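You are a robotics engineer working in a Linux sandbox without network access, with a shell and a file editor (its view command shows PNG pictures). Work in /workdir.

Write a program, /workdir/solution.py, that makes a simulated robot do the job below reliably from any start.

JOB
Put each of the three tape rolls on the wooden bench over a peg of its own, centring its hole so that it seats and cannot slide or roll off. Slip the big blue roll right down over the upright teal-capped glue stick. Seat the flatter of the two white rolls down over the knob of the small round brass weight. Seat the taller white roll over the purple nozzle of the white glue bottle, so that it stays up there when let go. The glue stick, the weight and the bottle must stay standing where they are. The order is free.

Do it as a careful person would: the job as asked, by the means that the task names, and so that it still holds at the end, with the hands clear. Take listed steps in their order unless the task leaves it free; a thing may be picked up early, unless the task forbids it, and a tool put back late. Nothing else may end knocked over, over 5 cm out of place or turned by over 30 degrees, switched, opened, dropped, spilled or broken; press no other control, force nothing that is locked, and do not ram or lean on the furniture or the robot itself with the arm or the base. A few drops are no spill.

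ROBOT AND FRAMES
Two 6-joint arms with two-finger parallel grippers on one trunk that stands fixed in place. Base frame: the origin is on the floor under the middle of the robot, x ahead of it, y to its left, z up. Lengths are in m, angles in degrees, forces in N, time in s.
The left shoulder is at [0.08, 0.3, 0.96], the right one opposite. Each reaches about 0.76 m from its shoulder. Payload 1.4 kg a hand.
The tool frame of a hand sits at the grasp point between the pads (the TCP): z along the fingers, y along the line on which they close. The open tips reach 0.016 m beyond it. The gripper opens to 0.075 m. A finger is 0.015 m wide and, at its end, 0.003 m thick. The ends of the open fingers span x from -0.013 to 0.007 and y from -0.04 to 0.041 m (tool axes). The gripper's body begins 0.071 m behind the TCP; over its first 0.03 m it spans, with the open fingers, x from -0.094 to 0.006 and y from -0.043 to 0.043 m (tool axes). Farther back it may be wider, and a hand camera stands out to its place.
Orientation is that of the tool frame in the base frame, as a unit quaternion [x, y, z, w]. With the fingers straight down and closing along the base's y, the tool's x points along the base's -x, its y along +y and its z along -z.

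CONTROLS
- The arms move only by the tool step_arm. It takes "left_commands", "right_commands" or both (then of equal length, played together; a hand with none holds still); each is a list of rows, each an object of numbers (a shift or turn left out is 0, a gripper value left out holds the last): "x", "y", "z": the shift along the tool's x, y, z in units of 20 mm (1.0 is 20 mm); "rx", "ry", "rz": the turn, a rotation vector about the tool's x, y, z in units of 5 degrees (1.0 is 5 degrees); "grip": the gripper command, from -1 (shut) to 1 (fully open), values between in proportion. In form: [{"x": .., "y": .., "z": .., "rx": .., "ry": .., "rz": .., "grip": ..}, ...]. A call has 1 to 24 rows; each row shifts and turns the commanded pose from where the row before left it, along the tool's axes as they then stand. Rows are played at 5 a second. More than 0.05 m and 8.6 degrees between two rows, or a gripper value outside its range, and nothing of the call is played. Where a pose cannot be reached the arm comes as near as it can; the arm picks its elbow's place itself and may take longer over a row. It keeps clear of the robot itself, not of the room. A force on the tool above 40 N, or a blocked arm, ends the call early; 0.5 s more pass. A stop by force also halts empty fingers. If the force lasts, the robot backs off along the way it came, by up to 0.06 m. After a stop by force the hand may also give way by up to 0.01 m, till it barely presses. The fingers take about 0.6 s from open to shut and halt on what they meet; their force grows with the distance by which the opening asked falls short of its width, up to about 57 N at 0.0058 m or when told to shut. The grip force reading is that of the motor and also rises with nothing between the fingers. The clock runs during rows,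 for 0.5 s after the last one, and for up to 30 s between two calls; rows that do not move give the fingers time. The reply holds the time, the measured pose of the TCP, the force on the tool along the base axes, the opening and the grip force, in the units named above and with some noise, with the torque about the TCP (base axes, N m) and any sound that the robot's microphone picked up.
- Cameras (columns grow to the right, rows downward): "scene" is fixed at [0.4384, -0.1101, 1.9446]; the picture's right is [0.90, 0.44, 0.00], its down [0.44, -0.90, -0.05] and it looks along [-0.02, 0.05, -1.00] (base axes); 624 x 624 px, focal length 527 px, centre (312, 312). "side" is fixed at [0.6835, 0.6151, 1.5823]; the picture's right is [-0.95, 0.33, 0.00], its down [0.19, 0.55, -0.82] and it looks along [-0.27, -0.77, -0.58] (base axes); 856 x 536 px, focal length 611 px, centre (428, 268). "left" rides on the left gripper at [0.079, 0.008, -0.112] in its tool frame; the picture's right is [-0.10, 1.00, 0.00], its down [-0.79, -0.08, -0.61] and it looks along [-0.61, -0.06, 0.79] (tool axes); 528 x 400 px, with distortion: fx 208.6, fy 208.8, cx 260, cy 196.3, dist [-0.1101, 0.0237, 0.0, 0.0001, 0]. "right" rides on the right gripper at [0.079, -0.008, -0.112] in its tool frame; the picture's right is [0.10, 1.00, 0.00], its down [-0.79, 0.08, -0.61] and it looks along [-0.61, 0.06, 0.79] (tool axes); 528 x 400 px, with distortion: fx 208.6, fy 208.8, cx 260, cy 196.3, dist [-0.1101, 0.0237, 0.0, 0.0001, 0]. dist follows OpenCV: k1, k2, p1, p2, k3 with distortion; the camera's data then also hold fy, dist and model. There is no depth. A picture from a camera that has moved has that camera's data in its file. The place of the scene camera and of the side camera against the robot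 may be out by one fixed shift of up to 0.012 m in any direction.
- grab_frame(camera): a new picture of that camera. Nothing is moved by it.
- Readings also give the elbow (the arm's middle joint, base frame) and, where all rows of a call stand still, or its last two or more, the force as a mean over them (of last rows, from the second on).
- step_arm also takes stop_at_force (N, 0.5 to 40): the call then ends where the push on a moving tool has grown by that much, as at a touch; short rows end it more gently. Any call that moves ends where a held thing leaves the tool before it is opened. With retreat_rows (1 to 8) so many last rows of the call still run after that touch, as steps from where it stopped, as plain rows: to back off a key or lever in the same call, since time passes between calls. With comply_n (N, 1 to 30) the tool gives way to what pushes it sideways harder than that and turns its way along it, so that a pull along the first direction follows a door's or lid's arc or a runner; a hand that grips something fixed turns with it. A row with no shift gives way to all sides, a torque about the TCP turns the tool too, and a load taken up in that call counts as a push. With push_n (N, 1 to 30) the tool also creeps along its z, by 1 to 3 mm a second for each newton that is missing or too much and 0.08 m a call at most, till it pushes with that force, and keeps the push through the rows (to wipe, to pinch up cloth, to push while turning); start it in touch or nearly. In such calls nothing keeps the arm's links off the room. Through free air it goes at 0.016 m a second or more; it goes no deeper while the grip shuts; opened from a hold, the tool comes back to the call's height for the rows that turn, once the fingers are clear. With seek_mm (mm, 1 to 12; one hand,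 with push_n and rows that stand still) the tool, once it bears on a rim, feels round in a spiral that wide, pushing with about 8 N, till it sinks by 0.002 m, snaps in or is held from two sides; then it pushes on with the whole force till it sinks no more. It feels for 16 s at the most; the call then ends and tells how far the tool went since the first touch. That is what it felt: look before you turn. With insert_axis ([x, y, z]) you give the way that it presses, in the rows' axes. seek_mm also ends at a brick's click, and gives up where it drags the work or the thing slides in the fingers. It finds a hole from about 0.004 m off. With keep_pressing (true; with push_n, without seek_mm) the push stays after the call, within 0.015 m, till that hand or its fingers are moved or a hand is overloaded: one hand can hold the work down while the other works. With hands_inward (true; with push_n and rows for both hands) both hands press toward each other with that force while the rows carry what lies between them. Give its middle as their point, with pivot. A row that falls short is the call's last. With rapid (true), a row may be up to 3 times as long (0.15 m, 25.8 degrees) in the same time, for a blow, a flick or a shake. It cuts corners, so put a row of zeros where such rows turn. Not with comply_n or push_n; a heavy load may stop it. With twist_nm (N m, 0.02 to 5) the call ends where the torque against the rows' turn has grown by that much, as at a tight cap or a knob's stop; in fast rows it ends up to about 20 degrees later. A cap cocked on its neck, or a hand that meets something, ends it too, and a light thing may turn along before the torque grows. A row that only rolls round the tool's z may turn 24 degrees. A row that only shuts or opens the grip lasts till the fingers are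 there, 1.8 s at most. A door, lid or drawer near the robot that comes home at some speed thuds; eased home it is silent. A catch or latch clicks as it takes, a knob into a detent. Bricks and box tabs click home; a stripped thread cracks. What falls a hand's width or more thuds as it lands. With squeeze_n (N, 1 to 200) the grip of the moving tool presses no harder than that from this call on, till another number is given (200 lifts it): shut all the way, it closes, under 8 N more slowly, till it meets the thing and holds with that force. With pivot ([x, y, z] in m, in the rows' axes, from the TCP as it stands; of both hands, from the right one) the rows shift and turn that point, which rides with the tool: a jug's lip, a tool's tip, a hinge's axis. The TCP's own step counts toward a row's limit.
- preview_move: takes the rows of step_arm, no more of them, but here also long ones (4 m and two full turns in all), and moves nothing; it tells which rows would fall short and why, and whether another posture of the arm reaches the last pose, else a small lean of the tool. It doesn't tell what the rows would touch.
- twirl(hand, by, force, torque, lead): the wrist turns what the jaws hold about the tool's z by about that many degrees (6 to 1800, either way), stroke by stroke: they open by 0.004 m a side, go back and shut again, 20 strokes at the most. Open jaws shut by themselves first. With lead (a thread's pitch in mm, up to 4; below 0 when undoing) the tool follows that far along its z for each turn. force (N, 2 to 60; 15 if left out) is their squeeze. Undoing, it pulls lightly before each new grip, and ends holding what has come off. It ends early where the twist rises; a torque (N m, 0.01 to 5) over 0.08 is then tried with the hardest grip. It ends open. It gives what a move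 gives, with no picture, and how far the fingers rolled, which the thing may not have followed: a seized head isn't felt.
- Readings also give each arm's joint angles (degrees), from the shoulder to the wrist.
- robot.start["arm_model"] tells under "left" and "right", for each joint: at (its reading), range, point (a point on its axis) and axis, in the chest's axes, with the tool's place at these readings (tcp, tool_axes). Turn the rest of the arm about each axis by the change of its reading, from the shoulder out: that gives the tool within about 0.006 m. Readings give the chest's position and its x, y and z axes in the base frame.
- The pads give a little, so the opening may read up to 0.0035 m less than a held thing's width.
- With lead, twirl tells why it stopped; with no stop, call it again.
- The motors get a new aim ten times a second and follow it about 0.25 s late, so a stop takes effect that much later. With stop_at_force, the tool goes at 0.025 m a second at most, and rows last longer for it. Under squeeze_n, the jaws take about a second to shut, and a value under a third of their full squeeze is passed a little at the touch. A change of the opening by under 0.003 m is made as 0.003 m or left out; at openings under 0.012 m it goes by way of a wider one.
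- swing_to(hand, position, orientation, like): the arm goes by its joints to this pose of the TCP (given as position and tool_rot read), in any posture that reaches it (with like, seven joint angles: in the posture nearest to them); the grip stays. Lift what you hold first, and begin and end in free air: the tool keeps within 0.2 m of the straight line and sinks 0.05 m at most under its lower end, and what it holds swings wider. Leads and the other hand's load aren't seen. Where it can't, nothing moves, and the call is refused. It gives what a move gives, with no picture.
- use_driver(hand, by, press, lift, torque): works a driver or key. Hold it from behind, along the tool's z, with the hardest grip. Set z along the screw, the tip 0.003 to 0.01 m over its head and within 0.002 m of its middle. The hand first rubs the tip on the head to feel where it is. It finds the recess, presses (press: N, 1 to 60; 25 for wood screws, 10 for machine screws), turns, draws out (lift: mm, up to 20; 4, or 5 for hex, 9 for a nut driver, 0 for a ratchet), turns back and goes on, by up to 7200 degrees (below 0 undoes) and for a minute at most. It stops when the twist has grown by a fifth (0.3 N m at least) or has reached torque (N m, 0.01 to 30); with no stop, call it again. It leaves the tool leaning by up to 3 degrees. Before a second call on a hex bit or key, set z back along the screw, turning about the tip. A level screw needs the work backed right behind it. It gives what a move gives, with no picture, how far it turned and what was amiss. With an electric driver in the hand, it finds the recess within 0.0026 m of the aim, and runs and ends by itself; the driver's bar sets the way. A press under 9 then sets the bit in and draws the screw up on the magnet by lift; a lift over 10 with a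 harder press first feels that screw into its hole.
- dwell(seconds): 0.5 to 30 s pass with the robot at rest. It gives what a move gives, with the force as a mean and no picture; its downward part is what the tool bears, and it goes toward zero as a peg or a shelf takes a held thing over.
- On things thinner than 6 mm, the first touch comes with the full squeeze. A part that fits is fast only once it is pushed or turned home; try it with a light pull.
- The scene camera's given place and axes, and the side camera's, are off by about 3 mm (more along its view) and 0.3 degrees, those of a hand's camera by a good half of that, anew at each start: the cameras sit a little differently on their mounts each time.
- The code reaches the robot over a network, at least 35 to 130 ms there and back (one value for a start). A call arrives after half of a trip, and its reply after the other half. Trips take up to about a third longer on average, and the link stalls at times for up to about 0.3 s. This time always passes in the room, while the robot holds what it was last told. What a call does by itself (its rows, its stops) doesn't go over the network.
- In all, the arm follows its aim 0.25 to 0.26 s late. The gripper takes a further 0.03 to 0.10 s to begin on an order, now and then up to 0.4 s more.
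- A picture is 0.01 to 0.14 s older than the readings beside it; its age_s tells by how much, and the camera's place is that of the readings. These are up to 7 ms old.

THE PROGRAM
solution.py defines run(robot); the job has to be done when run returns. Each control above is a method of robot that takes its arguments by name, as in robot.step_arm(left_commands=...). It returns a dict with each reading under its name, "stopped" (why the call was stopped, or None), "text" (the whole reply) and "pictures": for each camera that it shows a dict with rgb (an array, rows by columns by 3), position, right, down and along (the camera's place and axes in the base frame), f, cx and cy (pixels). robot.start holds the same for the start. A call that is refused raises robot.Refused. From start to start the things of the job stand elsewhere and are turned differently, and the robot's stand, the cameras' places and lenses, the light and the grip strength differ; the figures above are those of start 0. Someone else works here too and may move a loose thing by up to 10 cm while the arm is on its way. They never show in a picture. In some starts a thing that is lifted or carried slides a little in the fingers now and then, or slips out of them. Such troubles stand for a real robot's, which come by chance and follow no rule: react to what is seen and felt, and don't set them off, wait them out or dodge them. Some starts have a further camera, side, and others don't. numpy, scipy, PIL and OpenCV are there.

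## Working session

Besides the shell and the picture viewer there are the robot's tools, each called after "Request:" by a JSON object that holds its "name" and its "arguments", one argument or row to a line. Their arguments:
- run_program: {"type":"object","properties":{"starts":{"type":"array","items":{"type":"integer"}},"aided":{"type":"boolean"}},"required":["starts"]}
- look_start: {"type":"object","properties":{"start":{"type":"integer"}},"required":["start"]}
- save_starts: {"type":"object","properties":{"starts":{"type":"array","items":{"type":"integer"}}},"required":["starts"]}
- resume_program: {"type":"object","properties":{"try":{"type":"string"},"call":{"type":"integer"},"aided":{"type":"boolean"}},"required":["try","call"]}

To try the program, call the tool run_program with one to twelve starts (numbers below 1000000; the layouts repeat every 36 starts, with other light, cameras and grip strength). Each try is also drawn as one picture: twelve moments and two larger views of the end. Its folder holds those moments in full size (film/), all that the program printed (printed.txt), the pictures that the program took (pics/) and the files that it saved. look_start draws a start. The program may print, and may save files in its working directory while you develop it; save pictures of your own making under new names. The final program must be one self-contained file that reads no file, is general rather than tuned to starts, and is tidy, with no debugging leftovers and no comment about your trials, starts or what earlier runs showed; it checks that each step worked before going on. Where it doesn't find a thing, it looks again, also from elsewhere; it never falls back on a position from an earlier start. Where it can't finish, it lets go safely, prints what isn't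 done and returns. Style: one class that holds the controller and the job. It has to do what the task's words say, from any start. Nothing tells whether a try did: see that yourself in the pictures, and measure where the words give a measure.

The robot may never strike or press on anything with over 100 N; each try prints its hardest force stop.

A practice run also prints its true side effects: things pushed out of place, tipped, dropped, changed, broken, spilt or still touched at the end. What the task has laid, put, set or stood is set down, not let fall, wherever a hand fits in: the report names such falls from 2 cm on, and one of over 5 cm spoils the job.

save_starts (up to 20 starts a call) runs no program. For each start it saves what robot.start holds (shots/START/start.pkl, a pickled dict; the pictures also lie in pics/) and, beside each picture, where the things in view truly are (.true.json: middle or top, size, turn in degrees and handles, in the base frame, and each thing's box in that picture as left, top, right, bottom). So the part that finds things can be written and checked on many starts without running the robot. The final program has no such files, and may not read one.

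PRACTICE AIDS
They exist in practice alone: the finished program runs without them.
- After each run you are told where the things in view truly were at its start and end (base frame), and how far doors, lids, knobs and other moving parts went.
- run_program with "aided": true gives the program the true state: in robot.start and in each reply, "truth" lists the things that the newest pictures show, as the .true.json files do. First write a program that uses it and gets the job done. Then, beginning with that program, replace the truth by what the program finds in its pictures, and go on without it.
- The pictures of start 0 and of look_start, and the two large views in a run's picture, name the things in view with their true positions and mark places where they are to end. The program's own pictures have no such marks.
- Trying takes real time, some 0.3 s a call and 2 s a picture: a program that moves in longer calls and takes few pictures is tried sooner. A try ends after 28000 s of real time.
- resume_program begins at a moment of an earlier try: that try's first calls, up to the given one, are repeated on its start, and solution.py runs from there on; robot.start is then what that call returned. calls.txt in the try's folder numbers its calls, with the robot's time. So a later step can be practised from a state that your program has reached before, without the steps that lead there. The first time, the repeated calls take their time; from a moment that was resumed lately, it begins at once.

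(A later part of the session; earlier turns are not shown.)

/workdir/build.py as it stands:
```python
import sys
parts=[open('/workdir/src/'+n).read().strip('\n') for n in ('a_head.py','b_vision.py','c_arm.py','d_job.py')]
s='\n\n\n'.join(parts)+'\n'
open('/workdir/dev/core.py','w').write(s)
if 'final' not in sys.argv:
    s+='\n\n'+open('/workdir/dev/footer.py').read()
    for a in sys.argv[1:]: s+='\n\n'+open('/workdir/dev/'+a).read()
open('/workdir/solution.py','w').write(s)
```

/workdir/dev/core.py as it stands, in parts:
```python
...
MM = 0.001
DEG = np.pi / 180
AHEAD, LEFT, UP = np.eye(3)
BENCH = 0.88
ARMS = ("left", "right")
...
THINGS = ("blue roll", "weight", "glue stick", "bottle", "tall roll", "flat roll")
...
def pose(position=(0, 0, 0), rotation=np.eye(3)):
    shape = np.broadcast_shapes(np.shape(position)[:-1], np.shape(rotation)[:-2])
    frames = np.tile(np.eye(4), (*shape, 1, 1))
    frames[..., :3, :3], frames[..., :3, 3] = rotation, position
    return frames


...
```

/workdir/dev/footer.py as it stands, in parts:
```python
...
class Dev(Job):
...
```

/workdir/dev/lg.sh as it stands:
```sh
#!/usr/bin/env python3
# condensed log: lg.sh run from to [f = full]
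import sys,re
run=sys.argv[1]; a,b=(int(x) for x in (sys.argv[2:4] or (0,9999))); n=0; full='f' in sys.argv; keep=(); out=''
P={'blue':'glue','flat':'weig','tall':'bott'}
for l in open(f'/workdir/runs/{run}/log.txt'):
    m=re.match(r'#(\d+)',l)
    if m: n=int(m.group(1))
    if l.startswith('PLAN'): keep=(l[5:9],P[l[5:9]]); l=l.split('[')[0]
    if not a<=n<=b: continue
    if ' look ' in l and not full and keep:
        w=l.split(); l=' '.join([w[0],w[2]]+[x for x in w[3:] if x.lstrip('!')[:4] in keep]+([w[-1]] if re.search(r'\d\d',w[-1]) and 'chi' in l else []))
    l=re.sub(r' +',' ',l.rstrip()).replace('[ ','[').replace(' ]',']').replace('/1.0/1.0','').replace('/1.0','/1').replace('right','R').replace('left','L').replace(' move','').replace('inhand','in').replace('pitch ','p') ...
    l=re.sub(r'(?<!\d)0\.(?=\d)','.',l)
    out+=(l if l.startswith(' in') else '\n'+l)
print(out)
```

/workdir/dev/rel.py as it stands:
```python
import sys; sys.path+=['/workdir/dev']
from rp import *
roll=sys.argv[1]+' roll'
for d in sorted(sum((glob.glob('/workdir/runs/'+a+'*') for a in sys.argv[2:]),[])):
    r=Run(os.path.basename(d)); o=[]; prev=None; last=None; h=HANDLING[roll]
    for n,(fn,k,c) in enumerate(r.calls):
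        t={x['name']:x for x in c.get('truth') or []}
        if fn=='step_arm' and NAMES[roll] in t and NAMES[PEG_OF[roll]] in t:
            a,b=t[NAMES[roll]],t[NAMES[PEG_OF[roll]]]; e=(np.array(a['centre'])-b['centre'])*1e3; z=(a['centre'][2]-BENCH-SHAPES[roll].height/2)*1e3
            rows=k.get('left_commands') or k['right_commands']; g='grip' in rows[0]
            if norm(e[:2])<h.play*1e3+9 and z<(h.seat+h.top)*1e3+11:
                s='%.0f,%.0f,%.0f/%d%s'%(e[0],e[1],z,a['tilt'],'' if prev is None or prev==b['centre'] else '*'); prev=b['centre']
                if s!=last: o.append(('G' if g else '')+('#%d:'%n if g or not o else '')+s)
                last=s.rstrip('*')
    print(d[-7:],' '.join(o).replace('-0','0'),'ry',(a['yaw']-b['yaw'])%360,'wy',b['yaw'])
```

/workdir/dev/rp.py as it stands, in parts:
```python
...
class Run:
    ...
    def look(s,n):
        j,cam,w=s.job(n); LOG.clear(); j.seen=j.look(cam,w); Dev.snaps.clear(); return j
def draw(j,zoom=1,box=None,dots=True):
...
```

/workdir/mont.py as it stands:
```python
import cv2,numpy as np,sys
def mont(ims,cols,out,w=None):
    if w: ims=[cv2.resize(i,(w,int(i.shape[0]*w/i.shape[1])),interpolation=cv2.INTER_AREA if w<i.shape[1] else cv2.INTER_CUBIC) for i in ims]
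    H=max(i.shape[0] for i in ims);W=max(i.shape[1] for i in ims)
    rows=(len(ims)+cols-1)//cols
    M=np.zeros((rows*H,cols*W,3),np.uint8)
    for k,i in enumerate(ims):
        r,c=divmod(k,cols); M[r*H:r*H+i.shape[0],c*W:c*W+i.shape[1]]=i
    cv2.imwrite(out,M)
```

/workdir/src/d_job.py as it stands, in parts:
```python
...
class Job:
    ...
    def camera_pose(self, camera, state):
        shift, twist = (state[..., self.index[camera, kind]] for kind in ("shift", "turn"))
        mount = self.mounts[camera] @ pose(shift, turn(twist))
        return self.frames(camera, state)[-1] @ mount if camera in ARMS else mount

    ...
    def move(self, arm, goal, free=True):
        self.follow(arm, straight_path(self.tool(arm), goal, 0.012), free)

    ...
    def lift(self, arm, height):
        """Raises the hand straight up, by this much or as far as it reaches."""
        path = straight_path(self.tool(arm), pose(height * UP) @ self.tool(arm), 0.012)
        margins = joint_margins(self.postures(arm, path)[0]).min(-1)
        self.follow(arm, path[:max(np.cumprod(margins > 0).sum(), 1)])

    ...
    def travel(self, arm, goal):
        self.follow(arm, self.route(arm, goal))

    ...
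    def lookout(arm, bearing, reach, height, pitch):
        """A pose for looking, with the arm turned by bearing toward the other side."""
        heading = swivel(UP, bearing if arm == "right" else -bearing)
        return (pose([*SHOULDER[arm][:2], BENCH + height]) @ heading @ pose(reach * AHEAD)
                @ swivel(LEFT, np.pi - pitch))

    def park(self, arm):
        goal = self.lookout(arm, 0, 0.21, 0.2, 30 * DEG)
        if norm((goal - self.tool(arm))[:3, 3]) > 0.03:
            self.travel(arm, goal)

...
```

Request:
{"name": "run_program", "arguments": {
  "starts": [0,2,8,20,21,22,23,24,25,26,27,28],
  "aided": true
}}

```text
start 0: the program ran to its end; ended at 181 s after 95 calls; force stops 0; side effects: none; picture: runs/012_start0/film.png
truly, at the start (base frame, m): masking tape middle [0.434, 0.201, 0.892], turned -97.0 degrees; glue stick middle [0.624, -0.039, 0.928], turned 58.0 degrees; narrow tape roll middle [0.475, -0.113, 0.886], turned 153.0 degrees; brass paper weight middle [0.602, -0.145, 0.902], turned 36.0 degrees; medium tape roll middle [0.424, -0.218, 0.892], turned -21.0 degrees; glue bottle middle [0.525, -0.321, 0.967], turned 108.0 degrees; light pad middle [0.61, 0.46, 0.888], turned -90.0 degrees; light pad key middle [0.52, 0.612, 0.897], slid to -0.0 (shut 0.0, open 0.002); right press bench drawer middle [0.608, 0.083, 0.741], slid to 0.0 (shut 0.0, open 0.385)
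truly, at the end (base frame, m): masking tape middle [0.618, -0.036, 0.892], turned -115.0 degrees; glue stick middle [0.624, -0.039, 0.928], turned 58.0 degrees; narrow tape roll middle [0.602, -0.146, 0.907], turned 144.0 degrees; brass paper weight middle [0.602, -0.145, 0.902], turned 36.0 degrees; medium tape roll middle [0.526, -0.321, 1.042], turned -37.0 degrees; glue bottle middle [0.525, -0.321, 0.967], turned 107.0 degrees; light pad middle [0.61, 0.46, 0.888], turned -90.0 degrees; light pad key middle [0.52, 0.612, 0.897], slid to -0.0 (shut 0.0, open 0.002)
truly, parts that move: light pad key slides from 0 (shut) to 2 (open) mm: -0 at the start, -0 to -0 on the way, -0 at the end; right press bench drawer slides from 0 (shut) to 385 (open) mm: 0 at the start, 0 to 0 on the way, 0 at the end; screw press platen slides from 0 (shut) to 60 (open) mm: 0 at the start, 0 to 0 on the way, 0 at the end; screw press bar turns from 0 (shut) to 200 (open) degrees: 0 at the start, 0 to 0 on the way, 0 at the end
calls 95 pics 35 t 180.4 real 315

start 2: the program ran to its end; ended at 179 s after 96 calls; force stops 0; side effects: none; picture: runs/012_start2/film.png
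truly, at the start (base frame, m): masking tape middle [0.537, 0.153, 0.892], turned -75.0 degrees; glue stick middle [0.487, 0.056, 0.928], turned -94.0 degrees; narrow tape roll middle [0.446, -0.127, 0.886], turned -170.0 degrees; brass paper weight middle [0.55, -0.05, 0.902], turned -94.0 degrees; medium tape roll middle [0.468, -0.229, 0.892], turned -132.0 degrees; glue bottle middle [0.494, -0.317, 0.967], turned 53.0 degrees; light pad middle [0.56, 0.46, 0.888], turned -90.0 degrees; right press bench drawer middle [0.558, 0.083, 0.741], slid to 0.0 (shut 0.0, open 0.385)
truly, at the end (base frame, m): masking tape middle [0.487, 0.061, 0.892], turned -85.0 degrees; glue stick middle [0.487, 0.056, 0.928], turned -94.0 degrees; narrow tape roll middle [0.55, -0.05, 0.907], turned -167.0 degrees; brass paper weight middle [0.55, -0.05, 0.902], turned -94.0 degrees; medium tape roll middle [0.494, -0.318, 1.042], turned -114.0 degrees; glue bottle middle [0.494, -0.317, 0.967], turned 53.0 degrees; light pad middle [0.56, 0.46, 0.888], turned -90.0 degrees; light pad key middle [0.47, 0.612, 0.897], slid to -0.0 (shut 0.0, open 0.002)
truly, parts that move: right press bench drawer slides from 0 (shut) to 385 (open) mm: 0 at the start, 0 to 0 on the way, 0 at the end; light pad key slides from 0 (shut) to 2 (open) mm: -0 at the start, -0 to -0 on the way, -0 at the end; screw press platen slides from 0 (shut) to 60 (open) mm: 0 at the start, 0 to 0 on the way, 0 at the end; screw press bar turns from 0 (shut) to 200 (open) degrees: 0 at the start, 0 to 0 on the way, 0 at the end
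calls 96 pics 39 t 177.3 real 322

start 8: the program ran to its end; ended at 200 s after 68 calls; force stops 0; side effects: none; picture: runs/012_start8/film.png
truly, at the start (base frame, m): masking tape middle [0.686, 0.238, 0.892], turned 136.0 degrees; glue stick middle [0.729, 0.054, 0.928], turned -180.0 degrees; narrow tape roll middle [0.552, -0.097, 0.886], turned -107.0 degrees; brass paper weight middle [0.743, -0.013, 0.902], turned 108.0 degrees; medium tape roll middle [0.542, -0.259, 0.892], turned 36.0 degrees; glue bottle middle [0.758, -0.222, 0.967], turned 125.0 degrees; light pad middle [0.71, 0.51, 0.888], turned -90.0 degrees; right press bench drawer middle [0.708, 0.133, 0.741], slid to 0.0 (shut 0.0, open 0.385); light pad key middle [0.62, 0.662, 0.897], slid to -0.0 (shut 0.0, open 0.002)
truly, at the end (base frame, m): masking tape middle [0.686, 0.238, 0.892], turned 136.0 degrees; glue stick middle [0.729, 0.054, 0.928], turned -180.0 degrees; narrow tape roll middle [0.552, -0.097, 0.886], turned -107.0 degrees; brass paper weight middle [0.743, -0.013, 0.902], turned 108.0 degrees; medium tape roll middle [0.759, -0.222, 1.042], turned 58.0 degrees; glue bottle middle [0.758, -0.222, 0.967], turned 125.0 degrees
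truly, parts that move: right press bench drawer slides from 0 (shut) to 385 (open) mm: 0 at the start, 0 to 0 on the way, 0 at the end; light pad key slides from 0 (shut) to 2 (open) mm: -0 at the start, -0 to -0 on the way, -0 at the end; screw press platen slides from 0 (shut) to 60 (open) mm: 0 at the start, 0 to 0 on the way, 0 at the end; screw press bar turns from 0 (shut) to 200 (open) degrees: 0 at the start, 0 to 0 on the way, 0 at the end
Setback: the tall roll doesn't lie as it did.
  at call 13 pick
Setback: the tall roll doesn't lie as it did.
  at call 22 pick
Setback: the tall roll doesn't lie as it did.
  at call 30 pick
Not done: the blue roll is not on the glue stick.
Not done: the flat roll is not on the weight.
calls 68 pics 26 t 199.1 real 358

start 20: the program ran to its end; ended at 190 s after 100 calls; force stops 0; side effects: none; picture: runs/012_start20/film.png
truly, at the start (base frame, m): masking tape middle [0.558, 0.241, 0.892], turned -27.0 degrees; glue stick middle [0.439, 0.101, 0.928], turned 31.0 degrees; narrow tape roll middle [0.383, 0.006, 0.886], turned -30.0 degrees; brass paper weight middle [0.591, -0.086, 0.902], turned -179.0 degrees; medium tape roll middle [0.383, -0.199, 0.892], turned -96.0 degrees; glue bottle middle [0.518, -0.291, 0.967], turned 174.0 degrees; light pad middle [0.56, 0.51, 0.888], turned -90.0 degrees; right press bench drawer middle [0.558, 0.133, 0.741], slid to 0.0 (shut 0.0, open 0.385)
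truly, at the end (base frame, m): masking tape middle [0.437, 0.098, 0.892], turned -41.0 degrees; glue stick middle [0.439, 0.101, 0.928], turned 31.0 degrees; narrow tape roll middle [0.59, -0.086, 0.907], turned -52.0 degrees; brass paper weight middle [0.591, -0.086, 0.902], turned -179.0 degrees; medium tape roll middle [0.52, -0.29, 1.042], turned -112.0 degrees; glue bottle middle [0.518, -0.291, 0.967], turned 173.0 degrees; light pad middle [0.56, 0.51, 0.888], turned -90.0 degrees
truly, parts that move: right press bench drawer slides from 0 (shut) to 385 (open) mm: 0 at the start, 0 to 0 on the way, 0 at the end; screw press platen slides from 0 (shut) to 60 (open) mm: 0 at the start, 0 to 0 on the way, 0 at the end; screw press bar turns from 0 (shut) to 200 (open) degrees: 0 at the start, 0 to 0 on the way, 0 at the end
calls 100 pics 37 t 188.2 real 319

start 21: the program ran to its end; ended at 192 s after 98 calls; force stops 0; side effects: none; picture: runs/012_start21/film.png
truly, at the start (base frame, m): masking tape middle [0.542, 0.271, 0.892], turned 22.0 degrees; glue stick middle [0.579, 0.164, 0.928], turned 121.0 degrees; narrow tape roll middle [0.399, 0.101, 0.886], turned -23.0 degrees; brass paper weight middle [0.436, 0.008, 0.902], turned -142.0 degrees; medium tape roll middle [0.375, -0.143, 0.892], turned -110.0 degrees; glue bottle middle [0.547, 0.006, 0.967], turned -153.0 degrees; right press bench drawer middle [0.558, 0.183, 0.741], slid to 0.0 (shut 0.0, open 0.385); light pad middle [0.56, 0.56, 0.888], turned -90.0 degrees; light pad key middle [0.47, 0.712, 0.897], slid to -0.0 (shut 0.0, open 0.002); silicone release board middle [0.75, 0.255, 0.88], turned 0.0 degrees
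truly, at the end (base frame, m): masking tape middle [0.574, 0.159, 0.892], turned 10.0 degrees; glue stick middle [0.579, 0.164, 0.928], turned 121.0 degrees; narrow tape roll middle [0.435, 0.007, 0.907], turned -19.0 degrees; brass paper weight middle [0.436, 0.008, 0.902], turned -142.0 degrees; medium tape roll middle [0.548, 0.005, 1.042], turned -97.0 degrees; glue bottle middle [0.547, 0.006, 0.967], turned -153.0 degrees; light pad middle [0.56, 0.56, 0.888], turned -90.0 degrees
truly, parts that move: right press bench drawer slides from 0 (shut) to 385 (open) mm: 0 at the start, 0 to 0 on the way, 0 at the end; light pad key slides from 0 (shut) to 2 (open) mm: -0 at the start, -0 to -0 on the way, -0 at the end; screw press platen slides from 0 (shut) to 60 (open) mm: 0 at the start, 0 to 0 on the way, 0 at the end; screw press bar turns from 0 (shut) to 200 (open) degrees: 0 at the start, 0 to 0 on the way, 0 at the end
calls 98 pics 36 t 191.6 real 336

start 22: the program ran to its end; ended at 205 s after 111 calls; force stops 0; side effects: none; picture: runs/012_start22/film.png
truly, at the start (base frame, m): masking tape middle [0.585, 0.191, 0.892], turned -176.0 degrees; glue stick middle [0.546, 0.074, 0.928], turned 88.0 degrees; narrow tape roll middle [0.417, -0.068, 0.886], turned 41.0 degrees; brass paper weight middle [0.649, 0.036, 0.902], turned -28.0 degrees; medium tape roll middle [0.507, -0.139, 0.892], turned -84.0 degrees; glue bottle middle [0.585, -0.175, 0.967], turned 158.0 degrees; light pad middle [0.61, 0.51, 0.888], turned -90.0 degrees; right press bench drawer middle [0.608, 0.133, 0.741], slid to 0.0 (shut 0.0, open 0.385); light pad key middle [0.52, 0.662, 0.897], slid to -0.0 (shut 0.0, open 0.002)
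truly, at the end (base frame, m): masking tape middle [0.546, 0.081, 0.892], turned 172.0 degrees; glue stick middle [0.546, 0.074, 0.928], turned 88.0 degrees; narrow tape roll middle [0.65, 0.037, 0.907], turned 38.0 degrees; brass paper weight middle [0.651, 0.037, 0.902], turned -28.0 degrees; medium tape roll middle [0.585, -0.175, 1.042], turned -91.0 degrees; glue bottle middle [0.585, -0.175, 0.967], turned 158.0 degrees; light pad middle [0.61, 0.51, 0.888], turned -90.0 degrees
truly, parts that move: right press bench drawer slides from 0 (shut) to 385 (open) mm: 0 at the start, 0 to 0 on the way, 0 at the end; light pad key slides from 0 (shut) to 2 (open) mm: -0 at the start, -0 to -0 on the way, -0 at the end; screw press platen slides from 0 (shut) to 60 (open) mm: 0 at the start, 0 to 0 on the way, 0 at the end; screw press bar turns from 0 (shut) to 200 (open) degrees: 0 at the start, 0 to 0 on the way, 0 at the end
calls 111 pics 42 t 204.3 real 364

start 23: the program ran to its end; ended at 207 s after 108 calls; force stops 0; side effects: none; picture: runs/012_start23/film.png
truly, at the start (base frame, m): masking tape middle [0.508, 0.142, 0.892], turned -123.0 degrees; glue stick middle [0.649, 0.044, 0.928], turned 117.0 degrees; narrow tape roll middle [0.423, 0.0, 0.886], turned -135.0 degrees; brass paper weight middle [0.663, -0.042, 0.902], turned -92.0 degrees; medium tape roll middle [0.54, -0.248, 0.892], turned -133.0 degrees; glue bottle middle [0.509, -0.09, 0.967], turned 129.0 degrees; light pad middle [0.61, 0.51, 0.888], turned -90.0 degrees; right press bench drawer middle [0.608, 0.133, 0.741], slid to 0.0 (shut 0.0, open 0.385)
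truly, at the end (base frame, m): masking tape middle [0.64, 0.053, 0.892], turned -105.0 degrees; glue stick middle [0.649, 0.044, 0.928], turned 117.0 degrees; narrow tape roll middle [0.663, -0.042, 0.907], turned -131.0 degrees; brass paper weight middle [0.662, -0.042, 0.902], turned -92.0 degrees; medium tape roll middle [0.511, -0.089, 1.042], turned -114.0 degrees; glue bottle middle [0.509, -0.09, 0.967], turned 129.0 degrees; light pad middle [0.61, 0.51, 0.888], turned -90.0 degrees
truly, parts that move: right press bench drawer slides from 0 (shut) to 385 (open) mm: 0 at the start, 0 to 0 on the way, 0 at the end; screw press platen slides from 0 (shut) to 60 (open) mm: 0 at the start, 0 to 0 on the way, 0 at the end; screw press bar turns from 0 (shut) to 200 (open) degrees: 0 at the start, 0 to 0 on the way, 0 at the end
calls 108 pics 39 t 206.2 real 375

start 24: the program ran to its end; ended at 195 s after 95 calls; force stops 0; side effects: none; picture: runs/012_start24/film.png
truly, at the start (base frame, m): masking tape middle [0.495, 0.2, 0.892], turned 0.0 degrees; glue stick middle [0.493, 0.098, 0.928], turned -81.0 degrees; narrow tape roll middle [0.404, 0.029, 0.886], turned 124.0 degrees; brass paper weight middle [0.668, 0.034, 0.902], turned 110.0 degrees; medium tape roll middle [0.468, -0.117, 0.892], turned -58.0 degrees; glue bottle middle [0.61, -0.202, 0.967], turned 11.0 degrees; light pad middle [0.61, 0.51, 0.888], turned -90.0 degrees; right press bench drawer middle [0.608, 0.133, 0.741], slid to 0.0 (shut 0.0, open 0.385); light pad key middle [0.52, 0.662, 0.897], slid to -0.0 (shut 0.0, open 0.002)
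truly, at the end (base frame, m): masking tape middle [0.493, 0.107, 0.892], turned -8.0 degrees; glue stick middle [0.493, 0.098, 0.928], turned -81.0 degrees; narrow tape roll middle [0.668, 0.034, 0.907], turned 129.0 degrees; brass paper weight middle [0.668, 0.034, 0.902], turned 110.0 degrees; medium tape roll middle [0.611, -0.201, 1.042], turned -62.0 degrees; glue bottle middle [0.61, -0.202, 0.967], turned 11.0 degrees; light pad middle [0.61, 0.51, 0.888], turned -90.0 degrees
truly, parts that move: right press bench drawer slides from 0 (shut) to 385 (open) mm: 0 at the start, 0 to 0 on the way, 0 at the end; light pad key slides from 0 (shut) to 2 (open) mm: -0 at the start, -0 to -0 on the way, -0 at the end; screw press platen slides from 0 (shut) to 60 (open) mm: 0 at the start, 0 to 0 on the way, 0 at the end; screw press bar turns from 0 (shut) to 200 (open) degrees: 0 at the start, 0 to 0 on the way, 0 at the end
calls 95 pics 34 t 194.4 real 328

start 25: the program ran to its end; ended at 186 s after 96 calls; force stops 0; side effects: none; picture: runs/012_start25/film.png
truly, at the start (base frame, m): masking tape middle [0.548, 0.259, 0.892], turned -79.0 degrees; glue stick middle [0.556, 0.163, 0.928], turned -3.0 degrees; narrow tape roll middle [0.475, 0.067, 0.886], turned -101.0 degrees; brass paper weight middle [0.42, -0.084, 0.902], turned -157.0 degrees; medium tape roll middle [0.53, -0.116, 0.892], turned 77.0 degrees; glue bottle middle [0.574, -0.208, 0.967], turned 31.0 degrees; light pad middle [0.56, 0.51, 0.888], turned -90.0 degrees; right press bench drawer middle [0.558, 0.133, 0.741], slid to 0.0 (shut 0.0, open 0.385); light pad key middle [0.47, 0.662, 0.897], slid to -0.0 (shut 0.0, open 0.002)
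truly, at the end (base frame, m): masking tape middle [0.557, 0.171, 0.892], turned -90.0 degrees; glue stick middle [0.556, 0.163, 0.928], turned -3.0 degrees; narrow tape roll middle [0.421, -0.084, 0.907], turned -118.0 degrees; brass paper weight middle [0.42, -0.084, 0.902], turned -157.0 degrees; medium tape roll middle [0.576, -0.208, 1.042], turned 75.0 degrees; glue bottle middle [0.574, -0.208, 0.967], turned 30.0 degrees; light pad middle [0.56, 0.51, 0.888], turned -90.0 degrees
truly, parts that move: right press bench drawer slides from 0 (shut) to 385 (open) mm: 0 at the start, 0 to 0 on the way, 0 at the end; light pad key slides from 0 (shut) to 2 (open) mm: -0 at the start, -0 to -0 on the way, -0 at the end; screw press platen slides from 0 (shut) to 60 (open) mm: 0 at the start, 0 to 0 on the way, 0 at the end; screw press bar turns from 0 (shut) to 200 (open) degrees: 0 at the start, 0 to 0 on the way, 0 at the end
calls 96 pics 36 t 185.9 real 341

start 26: the program ran to its end; ended at 234 s after 110 calls; force stops 0; side effects: none; picture: runs/012_start26/film.png
truly, at the start (base frame, m): masking tape middle [0.458, 0.139, 0.892], turned -57.0 degrees; glue stick middle [0.639, 0.089, 0.928], turned 119.0 degrees; narrow tape roll middle [0.498, 0.004, 0.886], turned -138.0 degrees; brass paper weight middle [0.647, -0.102, 0.902], turned -161.0 degrees; medium tape roll middle [0.511, -0.141, 0.892], turned -180.0 degrees; glue bottle middle [0.584, -0.294, 0.967], turned -85.0 degrees; light pad middle [0.61, 0.51, 0.888], turned -90.0 degrees; right press bench drawer middle [0.608, 0.133, 0.741], slid to 0.0 (shut 0.0, open 0.385); light pad key middle [0.52, 0.662, 0.897], slid to -0.0 (shut 0.0, open 0.002)
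truly, at the end (base frame, m): masking tape middle [0.631, 0.085, 0.892], turned -75.0 degrees; glue stick middle [0.639, 0.089, 0.928], turned 119.0 degrees; narrow tape roll middle [0.645, -0.103, 0.907], turned -154.0 degrees; brass paper weight middle [0.647, -0.102, 0.902], turned -161.0 degrees; medium tape roll middle [0.584, -0.294, 1.042], turned 162.0 degrees; glue bottle middle [0.584, -0.294, 0.967], turned -85.0 degrees; light pad middle [0.61, 0.51, 0.888], turned -90.0 degrees
truly, parts that move: right press bench drawer slides from 0 (shut) to 385 (open) mm: 0 at the start, 0 to 0 on the way, 0 at the end; light pad key slides from 0 (shut) to 2 (open) mm: -0 at the start, -0 to -0 on the way, -0 at the end; screw press platen slides from 0 (shut) to 60 (open) mm: 0 at the start, 0 to 0 on the way, 0 at the end; screw press bar turns from 0 (shut) to 200 (open) degrees: 0 at the start, 0 to 0 on the way, 0 at the end
Setback: the blue roll has left the fingers.
  at call 18 pick
calls 110 pics 40 t 233.2 real 403

start 27: the program ran to its end; ended at 199 s after 108 calls; force stops 0; side effects: none; picture: runs/012_start27/film.png
truly, at the start (base frame, m): masking tape middle [0.533, 0.172, 0.892], turned -114.0 degrees; glue stick middle [0.57, 0.016, 0.928], turned -127.0 degrees; narrow tape roll middle [0.554, -0.066, 0.886], turned -176.0 degrees; brass paper weight middle [0.624, -0.055, 0.902], turned -170.0 degrees; medium tape roll middle [0.51, -0.263, 0.892], turned 32.0 degrees; glue bottle middle [0.633, -0.21, 0.967], turned -98.0 degrees; light pad middle [0.61, 0.51, 0.888], turned -90.0 degrees; right press bench drawer middle [0.608, 0.133, 0.741], slid to 0.0 (shut 0.0, open 0.385); light pad key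 middle [0.52, 0.662, 0.897], slid to -0.0 (shut 0.0, open 0.002)
truly, at the end (base frame, m): masking tape middle [0.57, 0.028, 0.892], turned -117.0 degrees; glue stick middle [0.57, 0.016, 0.928], turned -127.0 degrees; narrow tape roll middle [0.623, -0.055, 0.907], turned -178.0 degrees; brass paper weight middle [0.624, -0.055, 0.902], turned -170.0 degrees; medium tape roll middle [0.633, -0.21, 1.042], turned 36.0 degrees; glue bottle middle [0.633, -0.21, 0.967], turned -98.0 degrees; light pad middle [0.61, 0.51, 0.888], turned -90.0 degrees
truly, parts that move: right press bench drawer slides from 0 (shut) to 385 (open) mm: 0 at the start, 0 to 0 on the way, 0 at the end; light pad key slides from 0 (shut) to 2 (open) mm: -0 at the start, -0 to -0 on the way, -0 at the end; screw press platen slides from 0 (shut) to 60 (open) mm: 0 at the start, 0 to 0 on the way, 0 at the end; screw press bar turns from 0 (shut) to 200 (open) degrees: 0 at the start, 0 to 0 on the way, 0 at the end
calls 108 pics 40 t 197.6 real 338

start 28: the program ran to its end; ended at 171 s after 92 calls; force stops 0; side effects: none; picture: runs/012_start28/film.png
truly, at the start (base frame, m): masking tape middle [0.483, 0.252, 0.892], turned -93.0 degrees; glue stick middle [0.509, 0.136, 0.928], turned -148.0 degrees; narrow tape roll middle [0.412, 0.014, 0.886], turned 46.0 degrees; brass paper weight middle [0.455, -0.066, 0.902], turned 7.0 degrees; medium tape roll middle [0.48, -0.218, 0.892], turned 11.0 degrees; glue bottle middle [0.623, -0.155, 0.967], turned 30.0 degrees; right press bench drawer middle [0.558, 0.183, 0.741], slid to 0.0 (shut 0.0, open 0.385); light pad middle [0.56, 0.56, 0.888], turned -90.0 degrees; light pad key middle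 [0.47, 0.712, 0.897], slid to -0.0 (shut 0.0, open 0.002); silicone release board middle [0.75, 0.255, 0.88], turned 0.0 degrees
truly, at the end (base frame, m): masking tape middle [0.504, 0.132, 0.892], turned -110.0 degrees; glue stick middle [0.509, 0.136, 0.928], turned -148.0 degrees; narrow tape roll middle [0.456, -0.066, 0.907], turned 34.0 degrees; brass paper weight middle [0.455, -0.066, 0.902], turned 7.0 degrees; medium tape roll middle [0.624, -0.155, 1.042], turned 15.0 degrees; glue bottle middle [0.623, -0.155, 0.967], turned 30.0 degrees; light pad middle [0.56, 0.56, 0.888], turned -90.0 degrees
truly, parts that move: right press bench drawer slides from 0 (shut) to 385 (open) mm: 0 at the start, 0 to 0 on the way, 0 at the end; light pad key slides from 0 (shut) to 2 (open) mm: -0 at the start, -0 to -0 on the way, -0 at the end; screw press platen slides from 0 (shut) to 60 (open) mm: 0 at the start, 0 to 0 on the way, 0 at the end; screw press bar turns from 0 (shut) to 200 (open) degrees: 0 at the start, 0 to 0 on the way, 0 at the end
calls 92 pics 37 t 170.3 real 310
```

```bash
cd /workdir && python3 dev/lg.sh 012_start8 0 32 f | cut -c1-220; python3 dev/rel.py flat 012 | cut -c1-200; rm v/a.png; python3 - <<'E'
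import sys; sys.path+=['/workdir/dev']
from rp import *
r=Run('012_start8'); ims=[cv2.imread('runs/012_start8/pics/000_side.png')[100:536,0:575],draw(r.look(11)),draw(r.look(13))]
mont(ims,3,'v/a.png',528)
E
```

```text
#1 look scene blue:.89 weig:.80/.8/1 glue:.91/.9/1 bott:.92 tall:.30/.5/1 chi 0,0,0,0,0,0
#2 L 12 [0. 0. 101.2] off [1. -.8 -.2]
#3 L 14 [-123.7 3.5 90.5] off [-.8 1.8 -.8]
#4 R 13 [0. 0. 108.9] off [-.4 -.3 -.4]
#5 R 14 [-127. .3 86.2] off [.7 -.3 -.1]
#6 look L flat:.96 tall:1.00/.9/1 blue:.93 glue:.90/1/.7 weig:.83/.8/1 bott:1.00/.7/1 chi 6,1,3,0,2,1,0,1
#7 look R flat:.85 tall:.98 bott:.94/.8/1 glue:.79/.7/.6 blue:.80 chi 0,3,0,0,0,1,2
#8 look scene flat:.98 tall:1.00 bott:.90 weig:.74/.8/1 glue:.95/.9/1 blue:.89 chi 1,0,1,0,0,0
PLAN tall roll R cost 10.7 p78 heading -15 30.3s
STEP pick
#9 grip R {'grip': .8666666666666669} .0701
#10 R 17 [263.5 -27. -112.3] off [-1.3 1.6 -1.1]
#11 look R tall:.90 bott:.75/.7/.7 weig:.94/.8/1 glue:1.00/.9/.4 chi 1,1,1,2,1,0
#12 R 5 [3.8 1.2 -38.9] off [-1. 0. -1.8]
#13 look R !flat:.39/.0/.5 !tall:.56/.9/1 bott:.85/.6/.8 !weig:.53/.4/.9 glue:.97/.9/.7 chi 0,0,1,0
FAILED pick
STEP lift
#14 R 6 [0. 0. 40.] off [1.9 .1 3.5]
STEP park
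#15 R 18 [-267.7 -37.3 109.] off [.8 -.8 .4]
#16 look scene flat:.99 tall:1.00 bott:.90 !weig:.62/.8/1 glue:.96/.9/1 blue:.89 chi 0,0,1,0,0
#17 look sflat:.96 tall:.99 blue:.87 glue:.96/.9/1 weig:.92 bott:.98/.9/1 chi 1,1,0,1,1,0
PLAN tall roll R cost 10.7 p78 heading -15 21.3s
STEP pick
#18 grip R {'grip': .8666666666666669} .0701
#19 R 18 [267.7 -26.3 -111.2] off [-1.2 .5 -1.6]
#20 look R tall:.86 bott:.77/1/.8 weig:.97/.9/1 glue:1.00/.9/.4 chi 0,1,1,0,0,0
#21 R 5 [1. -.3 -38.1] off [-1. .2 -2.2]
#22 look R !tall:.64/.9/1 !flat:.21/.3/.5 !bott:.70/.6/.7 weig:.74/.5/.9 glue:.95/.9/.6 chi 0,0,0,0
FAILED pick
STEP lift
#23 R 6 [0. 0. 40.] off [1. 0. 5.3]
STEP park
#24 R 18 [-263.3 -39.9 107.4] off [1.4 .4 -3.]
#25 look scene tall:1.00 flat:.99 bott:.93 weig:.66/.8/1 glue:.98/.9/1 blue:.89 chi 0,0,1,0,0,0
PLAN tall roll R cost 10.7 p78 heading -15 19.8s
STEP pick
#26 grip R {'grip': .8666666666666669} .0701
#27 R 18 [264.5 -24.9 -108.6] off [1.9 -0. 4.3]
#28 look R tall:.86/1/.9 bott:.84/1/.9 weig:.95/.9/1 glue:1.00/.9/.4 chi 0,1,1,0,0,0
#29 R 6 [-1.9 -.7 -44.1] off [-3.8 .1 -5.2]
#30 look R !tall:.42 !flat:.40/1/.5 bott:.78/.6/.7 !weig:.41/.4/.9 glue:.86/.9/.7 chi 0,7,0,0
FAILED pick
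STEP lift
#31 R 6 [0. 0. 40.] off [2. 1.1 6.1]
STEP park
#32 R 18 [-261. -41.8 109.8] off [1.6 -1.2 -.7]
_start0 #27:-5,-2,52/9 0,0,39/9 -1,-1,24/1 0,-1,21/1 G#32:0,-1,21/0 ry 108.0 wy 36.0
_start2 #57:-6,-3,49/11 -1,0,40/11 0,0,25/3 0,0,22/1 G#62:0,0,21/0 ry 287.0 wy -94.0
start20 #26:-8,-3,55/10 -5,-2,53/10 -1,0,39/10 0,0,27/2 -1,0,22/0 G#32:-1,0,21/0 ry 127.0 wy -179.0
start21 #55:-7,4,50/9 -5,3,51/9 -1,0,39/10 -2,1,23/1 -1,-1,22/0 G#61:-1,-1,21/0 ry 123.0 wy -142.0
start22 #26:-6,-3,49/10 -3,-2,52/10 0,0,39/10* 1,0,38/2* 0,0,32/7* 0,0,27/2* -1,0,23/0 -1,0,21/0 ry 66.0 wy -28.0
start23 #31:-6,-7,49/8 -6,-7,47/9 -4,-6,54/9 -5,-5,53/9 0,0,39/9 0,0,37/1 0,0,38/6* 0,0,30/1 0,0,23/1 1,0,21/0 ry 321.0 wy -92.0
start24 #27:-6,4,53/13 -1,0,41/14* 0,0,39/6 0,0,33/10* 0,0,27/5* 0,1,22/3 G#34:0,0,21/0 ry 19.0 wy 110.0
start25 #53:-6,6,53/11 -5,4,51/11 -4,5,50/11 -4,4,50/11 0,0,40/12 1,-1,25/4 0,0,21/2 1,0,21/2 G#63:1,0,21/0 ry 39.0 wy -157.0
start26 #97:-7,-1,48/8 -5,-2,53/9 -1,0,40/10 0,0,27/2 -2,-1,23/0 -2,-1,21/0 ry 7.0 wy -161.0
start27 #27:-7,-3,53/9 -3,-1,52/10 -5,-2,48/9 -6,-3,50/9 -1,0,40/10 0,0,30/2 -1,0,21/0 ry 352.0 wy -170.0
start28 #53:-5,-3,55/11 -5,-3,52/11 -1,0,40/12 0,0,26/3 1,1,22/2 G#59:1,0,21/0 ry 27.0 wy 7.0
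_start8  ry 145.0 wy 108.0
```

View /workdir/v/a.png

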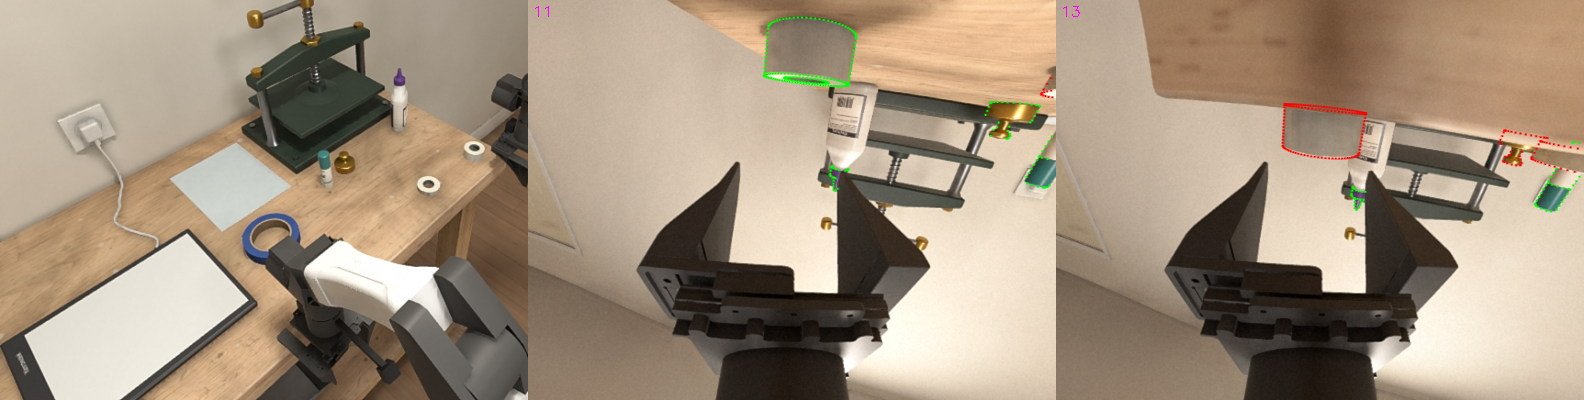

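```bash
cd /workdir && cat > dev/x2.py <<'E'
def _work(s):
    s.look("scene", THINGS)
    for arm in ARMS:
        s.lift(arm, 0.12); s.park(arm)
    for arm in ARMS: s.look(arm)
    s.look('side')
    arm='right'
    for p in (70,55):
        def at(h):
            T=s.lookout(arm,14*DEG,0.64,0.1,p*DEG); c=(T@s.mounts[arm])[2,3]-BENCH
            return pose((h-c)*UP)@T
        s.travel(arm,at(.07)); s.look(arm); s.move(arm,at(.045)); s.look(arm); s.move(arm,at(.032)); s.look(arm); o=[]
        for h in np.arange(28,1,-3)*MM:
            s.move(arm,at(h),free=False); c=s.camera_pose(arm,s.state)[2,3]-BENCH; o.append('%.0f:%.1f'%(h*1e3,c*1e3))
            if c-h>.008: break
        s.look(arm); s.look('side'); print(p,' '.join(o),'%.1f'%((s.camera_pose(arm,s.state)[2,3]-BENCH)*1e3),s.robot.n)
        s.lift(arm,.06)
Dev.work=_work
E
python3 build.py x2.py
```

```text
(no output)
```

Request:
{"name": "run_program", "arguments": {
  "starts": [8],
  "aided": true
}}

```text
start 8: the program ran to its end; ended at 71 s after 43 calls; force stops 0; side effects: none; picture: runs/013_start8/film.png
truly, at the start (base frame, m): masking tape middle [0.686, 0.238, 0.892], turned 136.0 degrees; glue stick middle [0.729, 0.054, 0.928], turned -180.0 degrees; narrow tape roll middle [0.552, -0.097, 0.886], turned -107.0 degrees; brass paper weight middle [0.743, -0.013, 0.902], turned 108.0 degrees; medium tape roll middle [0.542, -0.259, 0.892], turned 36.0 degrees; glue bottle middle [0.758, -0.222, 0.967], turned 125.0 degrees; light pad middle [0.71, 0.51, 0.888], turned -90.0 degrees; right press bench drawer middle [0.708, 0.133, 0.741], slid to 0.0 (shut 0.0, open 0.385); light pad key middle [0.62, 0.662, 0.897], slid to -0.0 (shut 0.0, open 0.002)
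truly, at the end (base frame, m): masking tape middle [0.686, 0.238, 0.892], turned 136.0 degrees; glue stick middle [0.729, 0.054, 0.928], turned -180.0 degrees; narrow tape roll middle [0.552, -0.097, 0.886], turned -107.0 degrees; brass paper weight middle [0.743, -0.013, 0.902], turned 108.0 degrees; medium tape roll middle [0.542, -0.259, 0.892], turned 36.0 degrees; glue bottle middle [0.758, -0.222, 0.967], turned 125.0 degrees; screw press platen middle [0.92, -0.09, 0.973], slid to 0.0 (shut 0.0, open 0.06); screw press bar middle [0.92, -0.09, 1.181], turned to 0.0 degrees (shut 0.0, open 200.0); right press bench drawer middle [0.708, 0.133, 0.741], slid to 0.0 (shut 0.0, open 0.385); silicone release board middle [0.9, 0.205, 0.88], turned 0.0 degrees
truly, parts that move: right press bench drawer slides from 0 (shut) to 385 (open) mm: 0 at the start, 0 to 0 on the way, 0 at the end; light pad key slides from 0 (shut) to 2 (open) mm: -0 at the start, -0 to -0 on the way, -0 at the end; screw press platen slides from 0 (shut) to 60 (open) mm: 0 at the start, 0 to 0 on the way, 0 at the end; screw press bar turns from 0 (shut) to 200 (open) degrees: 0 at the start, 0 to 0 on the way, 0 at the end
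70 28:28.5 25:26.3 22:23.5 19:20.8 16:20.6 13:20.7 10:20.7 20.3 24
55 28:31.0 25:24.8 22:25.3 19:19.2 16:17.6 13:14.1 10:14.6 7:14.1 4:14.3 14.4 42
calls 43 pics 14 t 71.2 real 89
```

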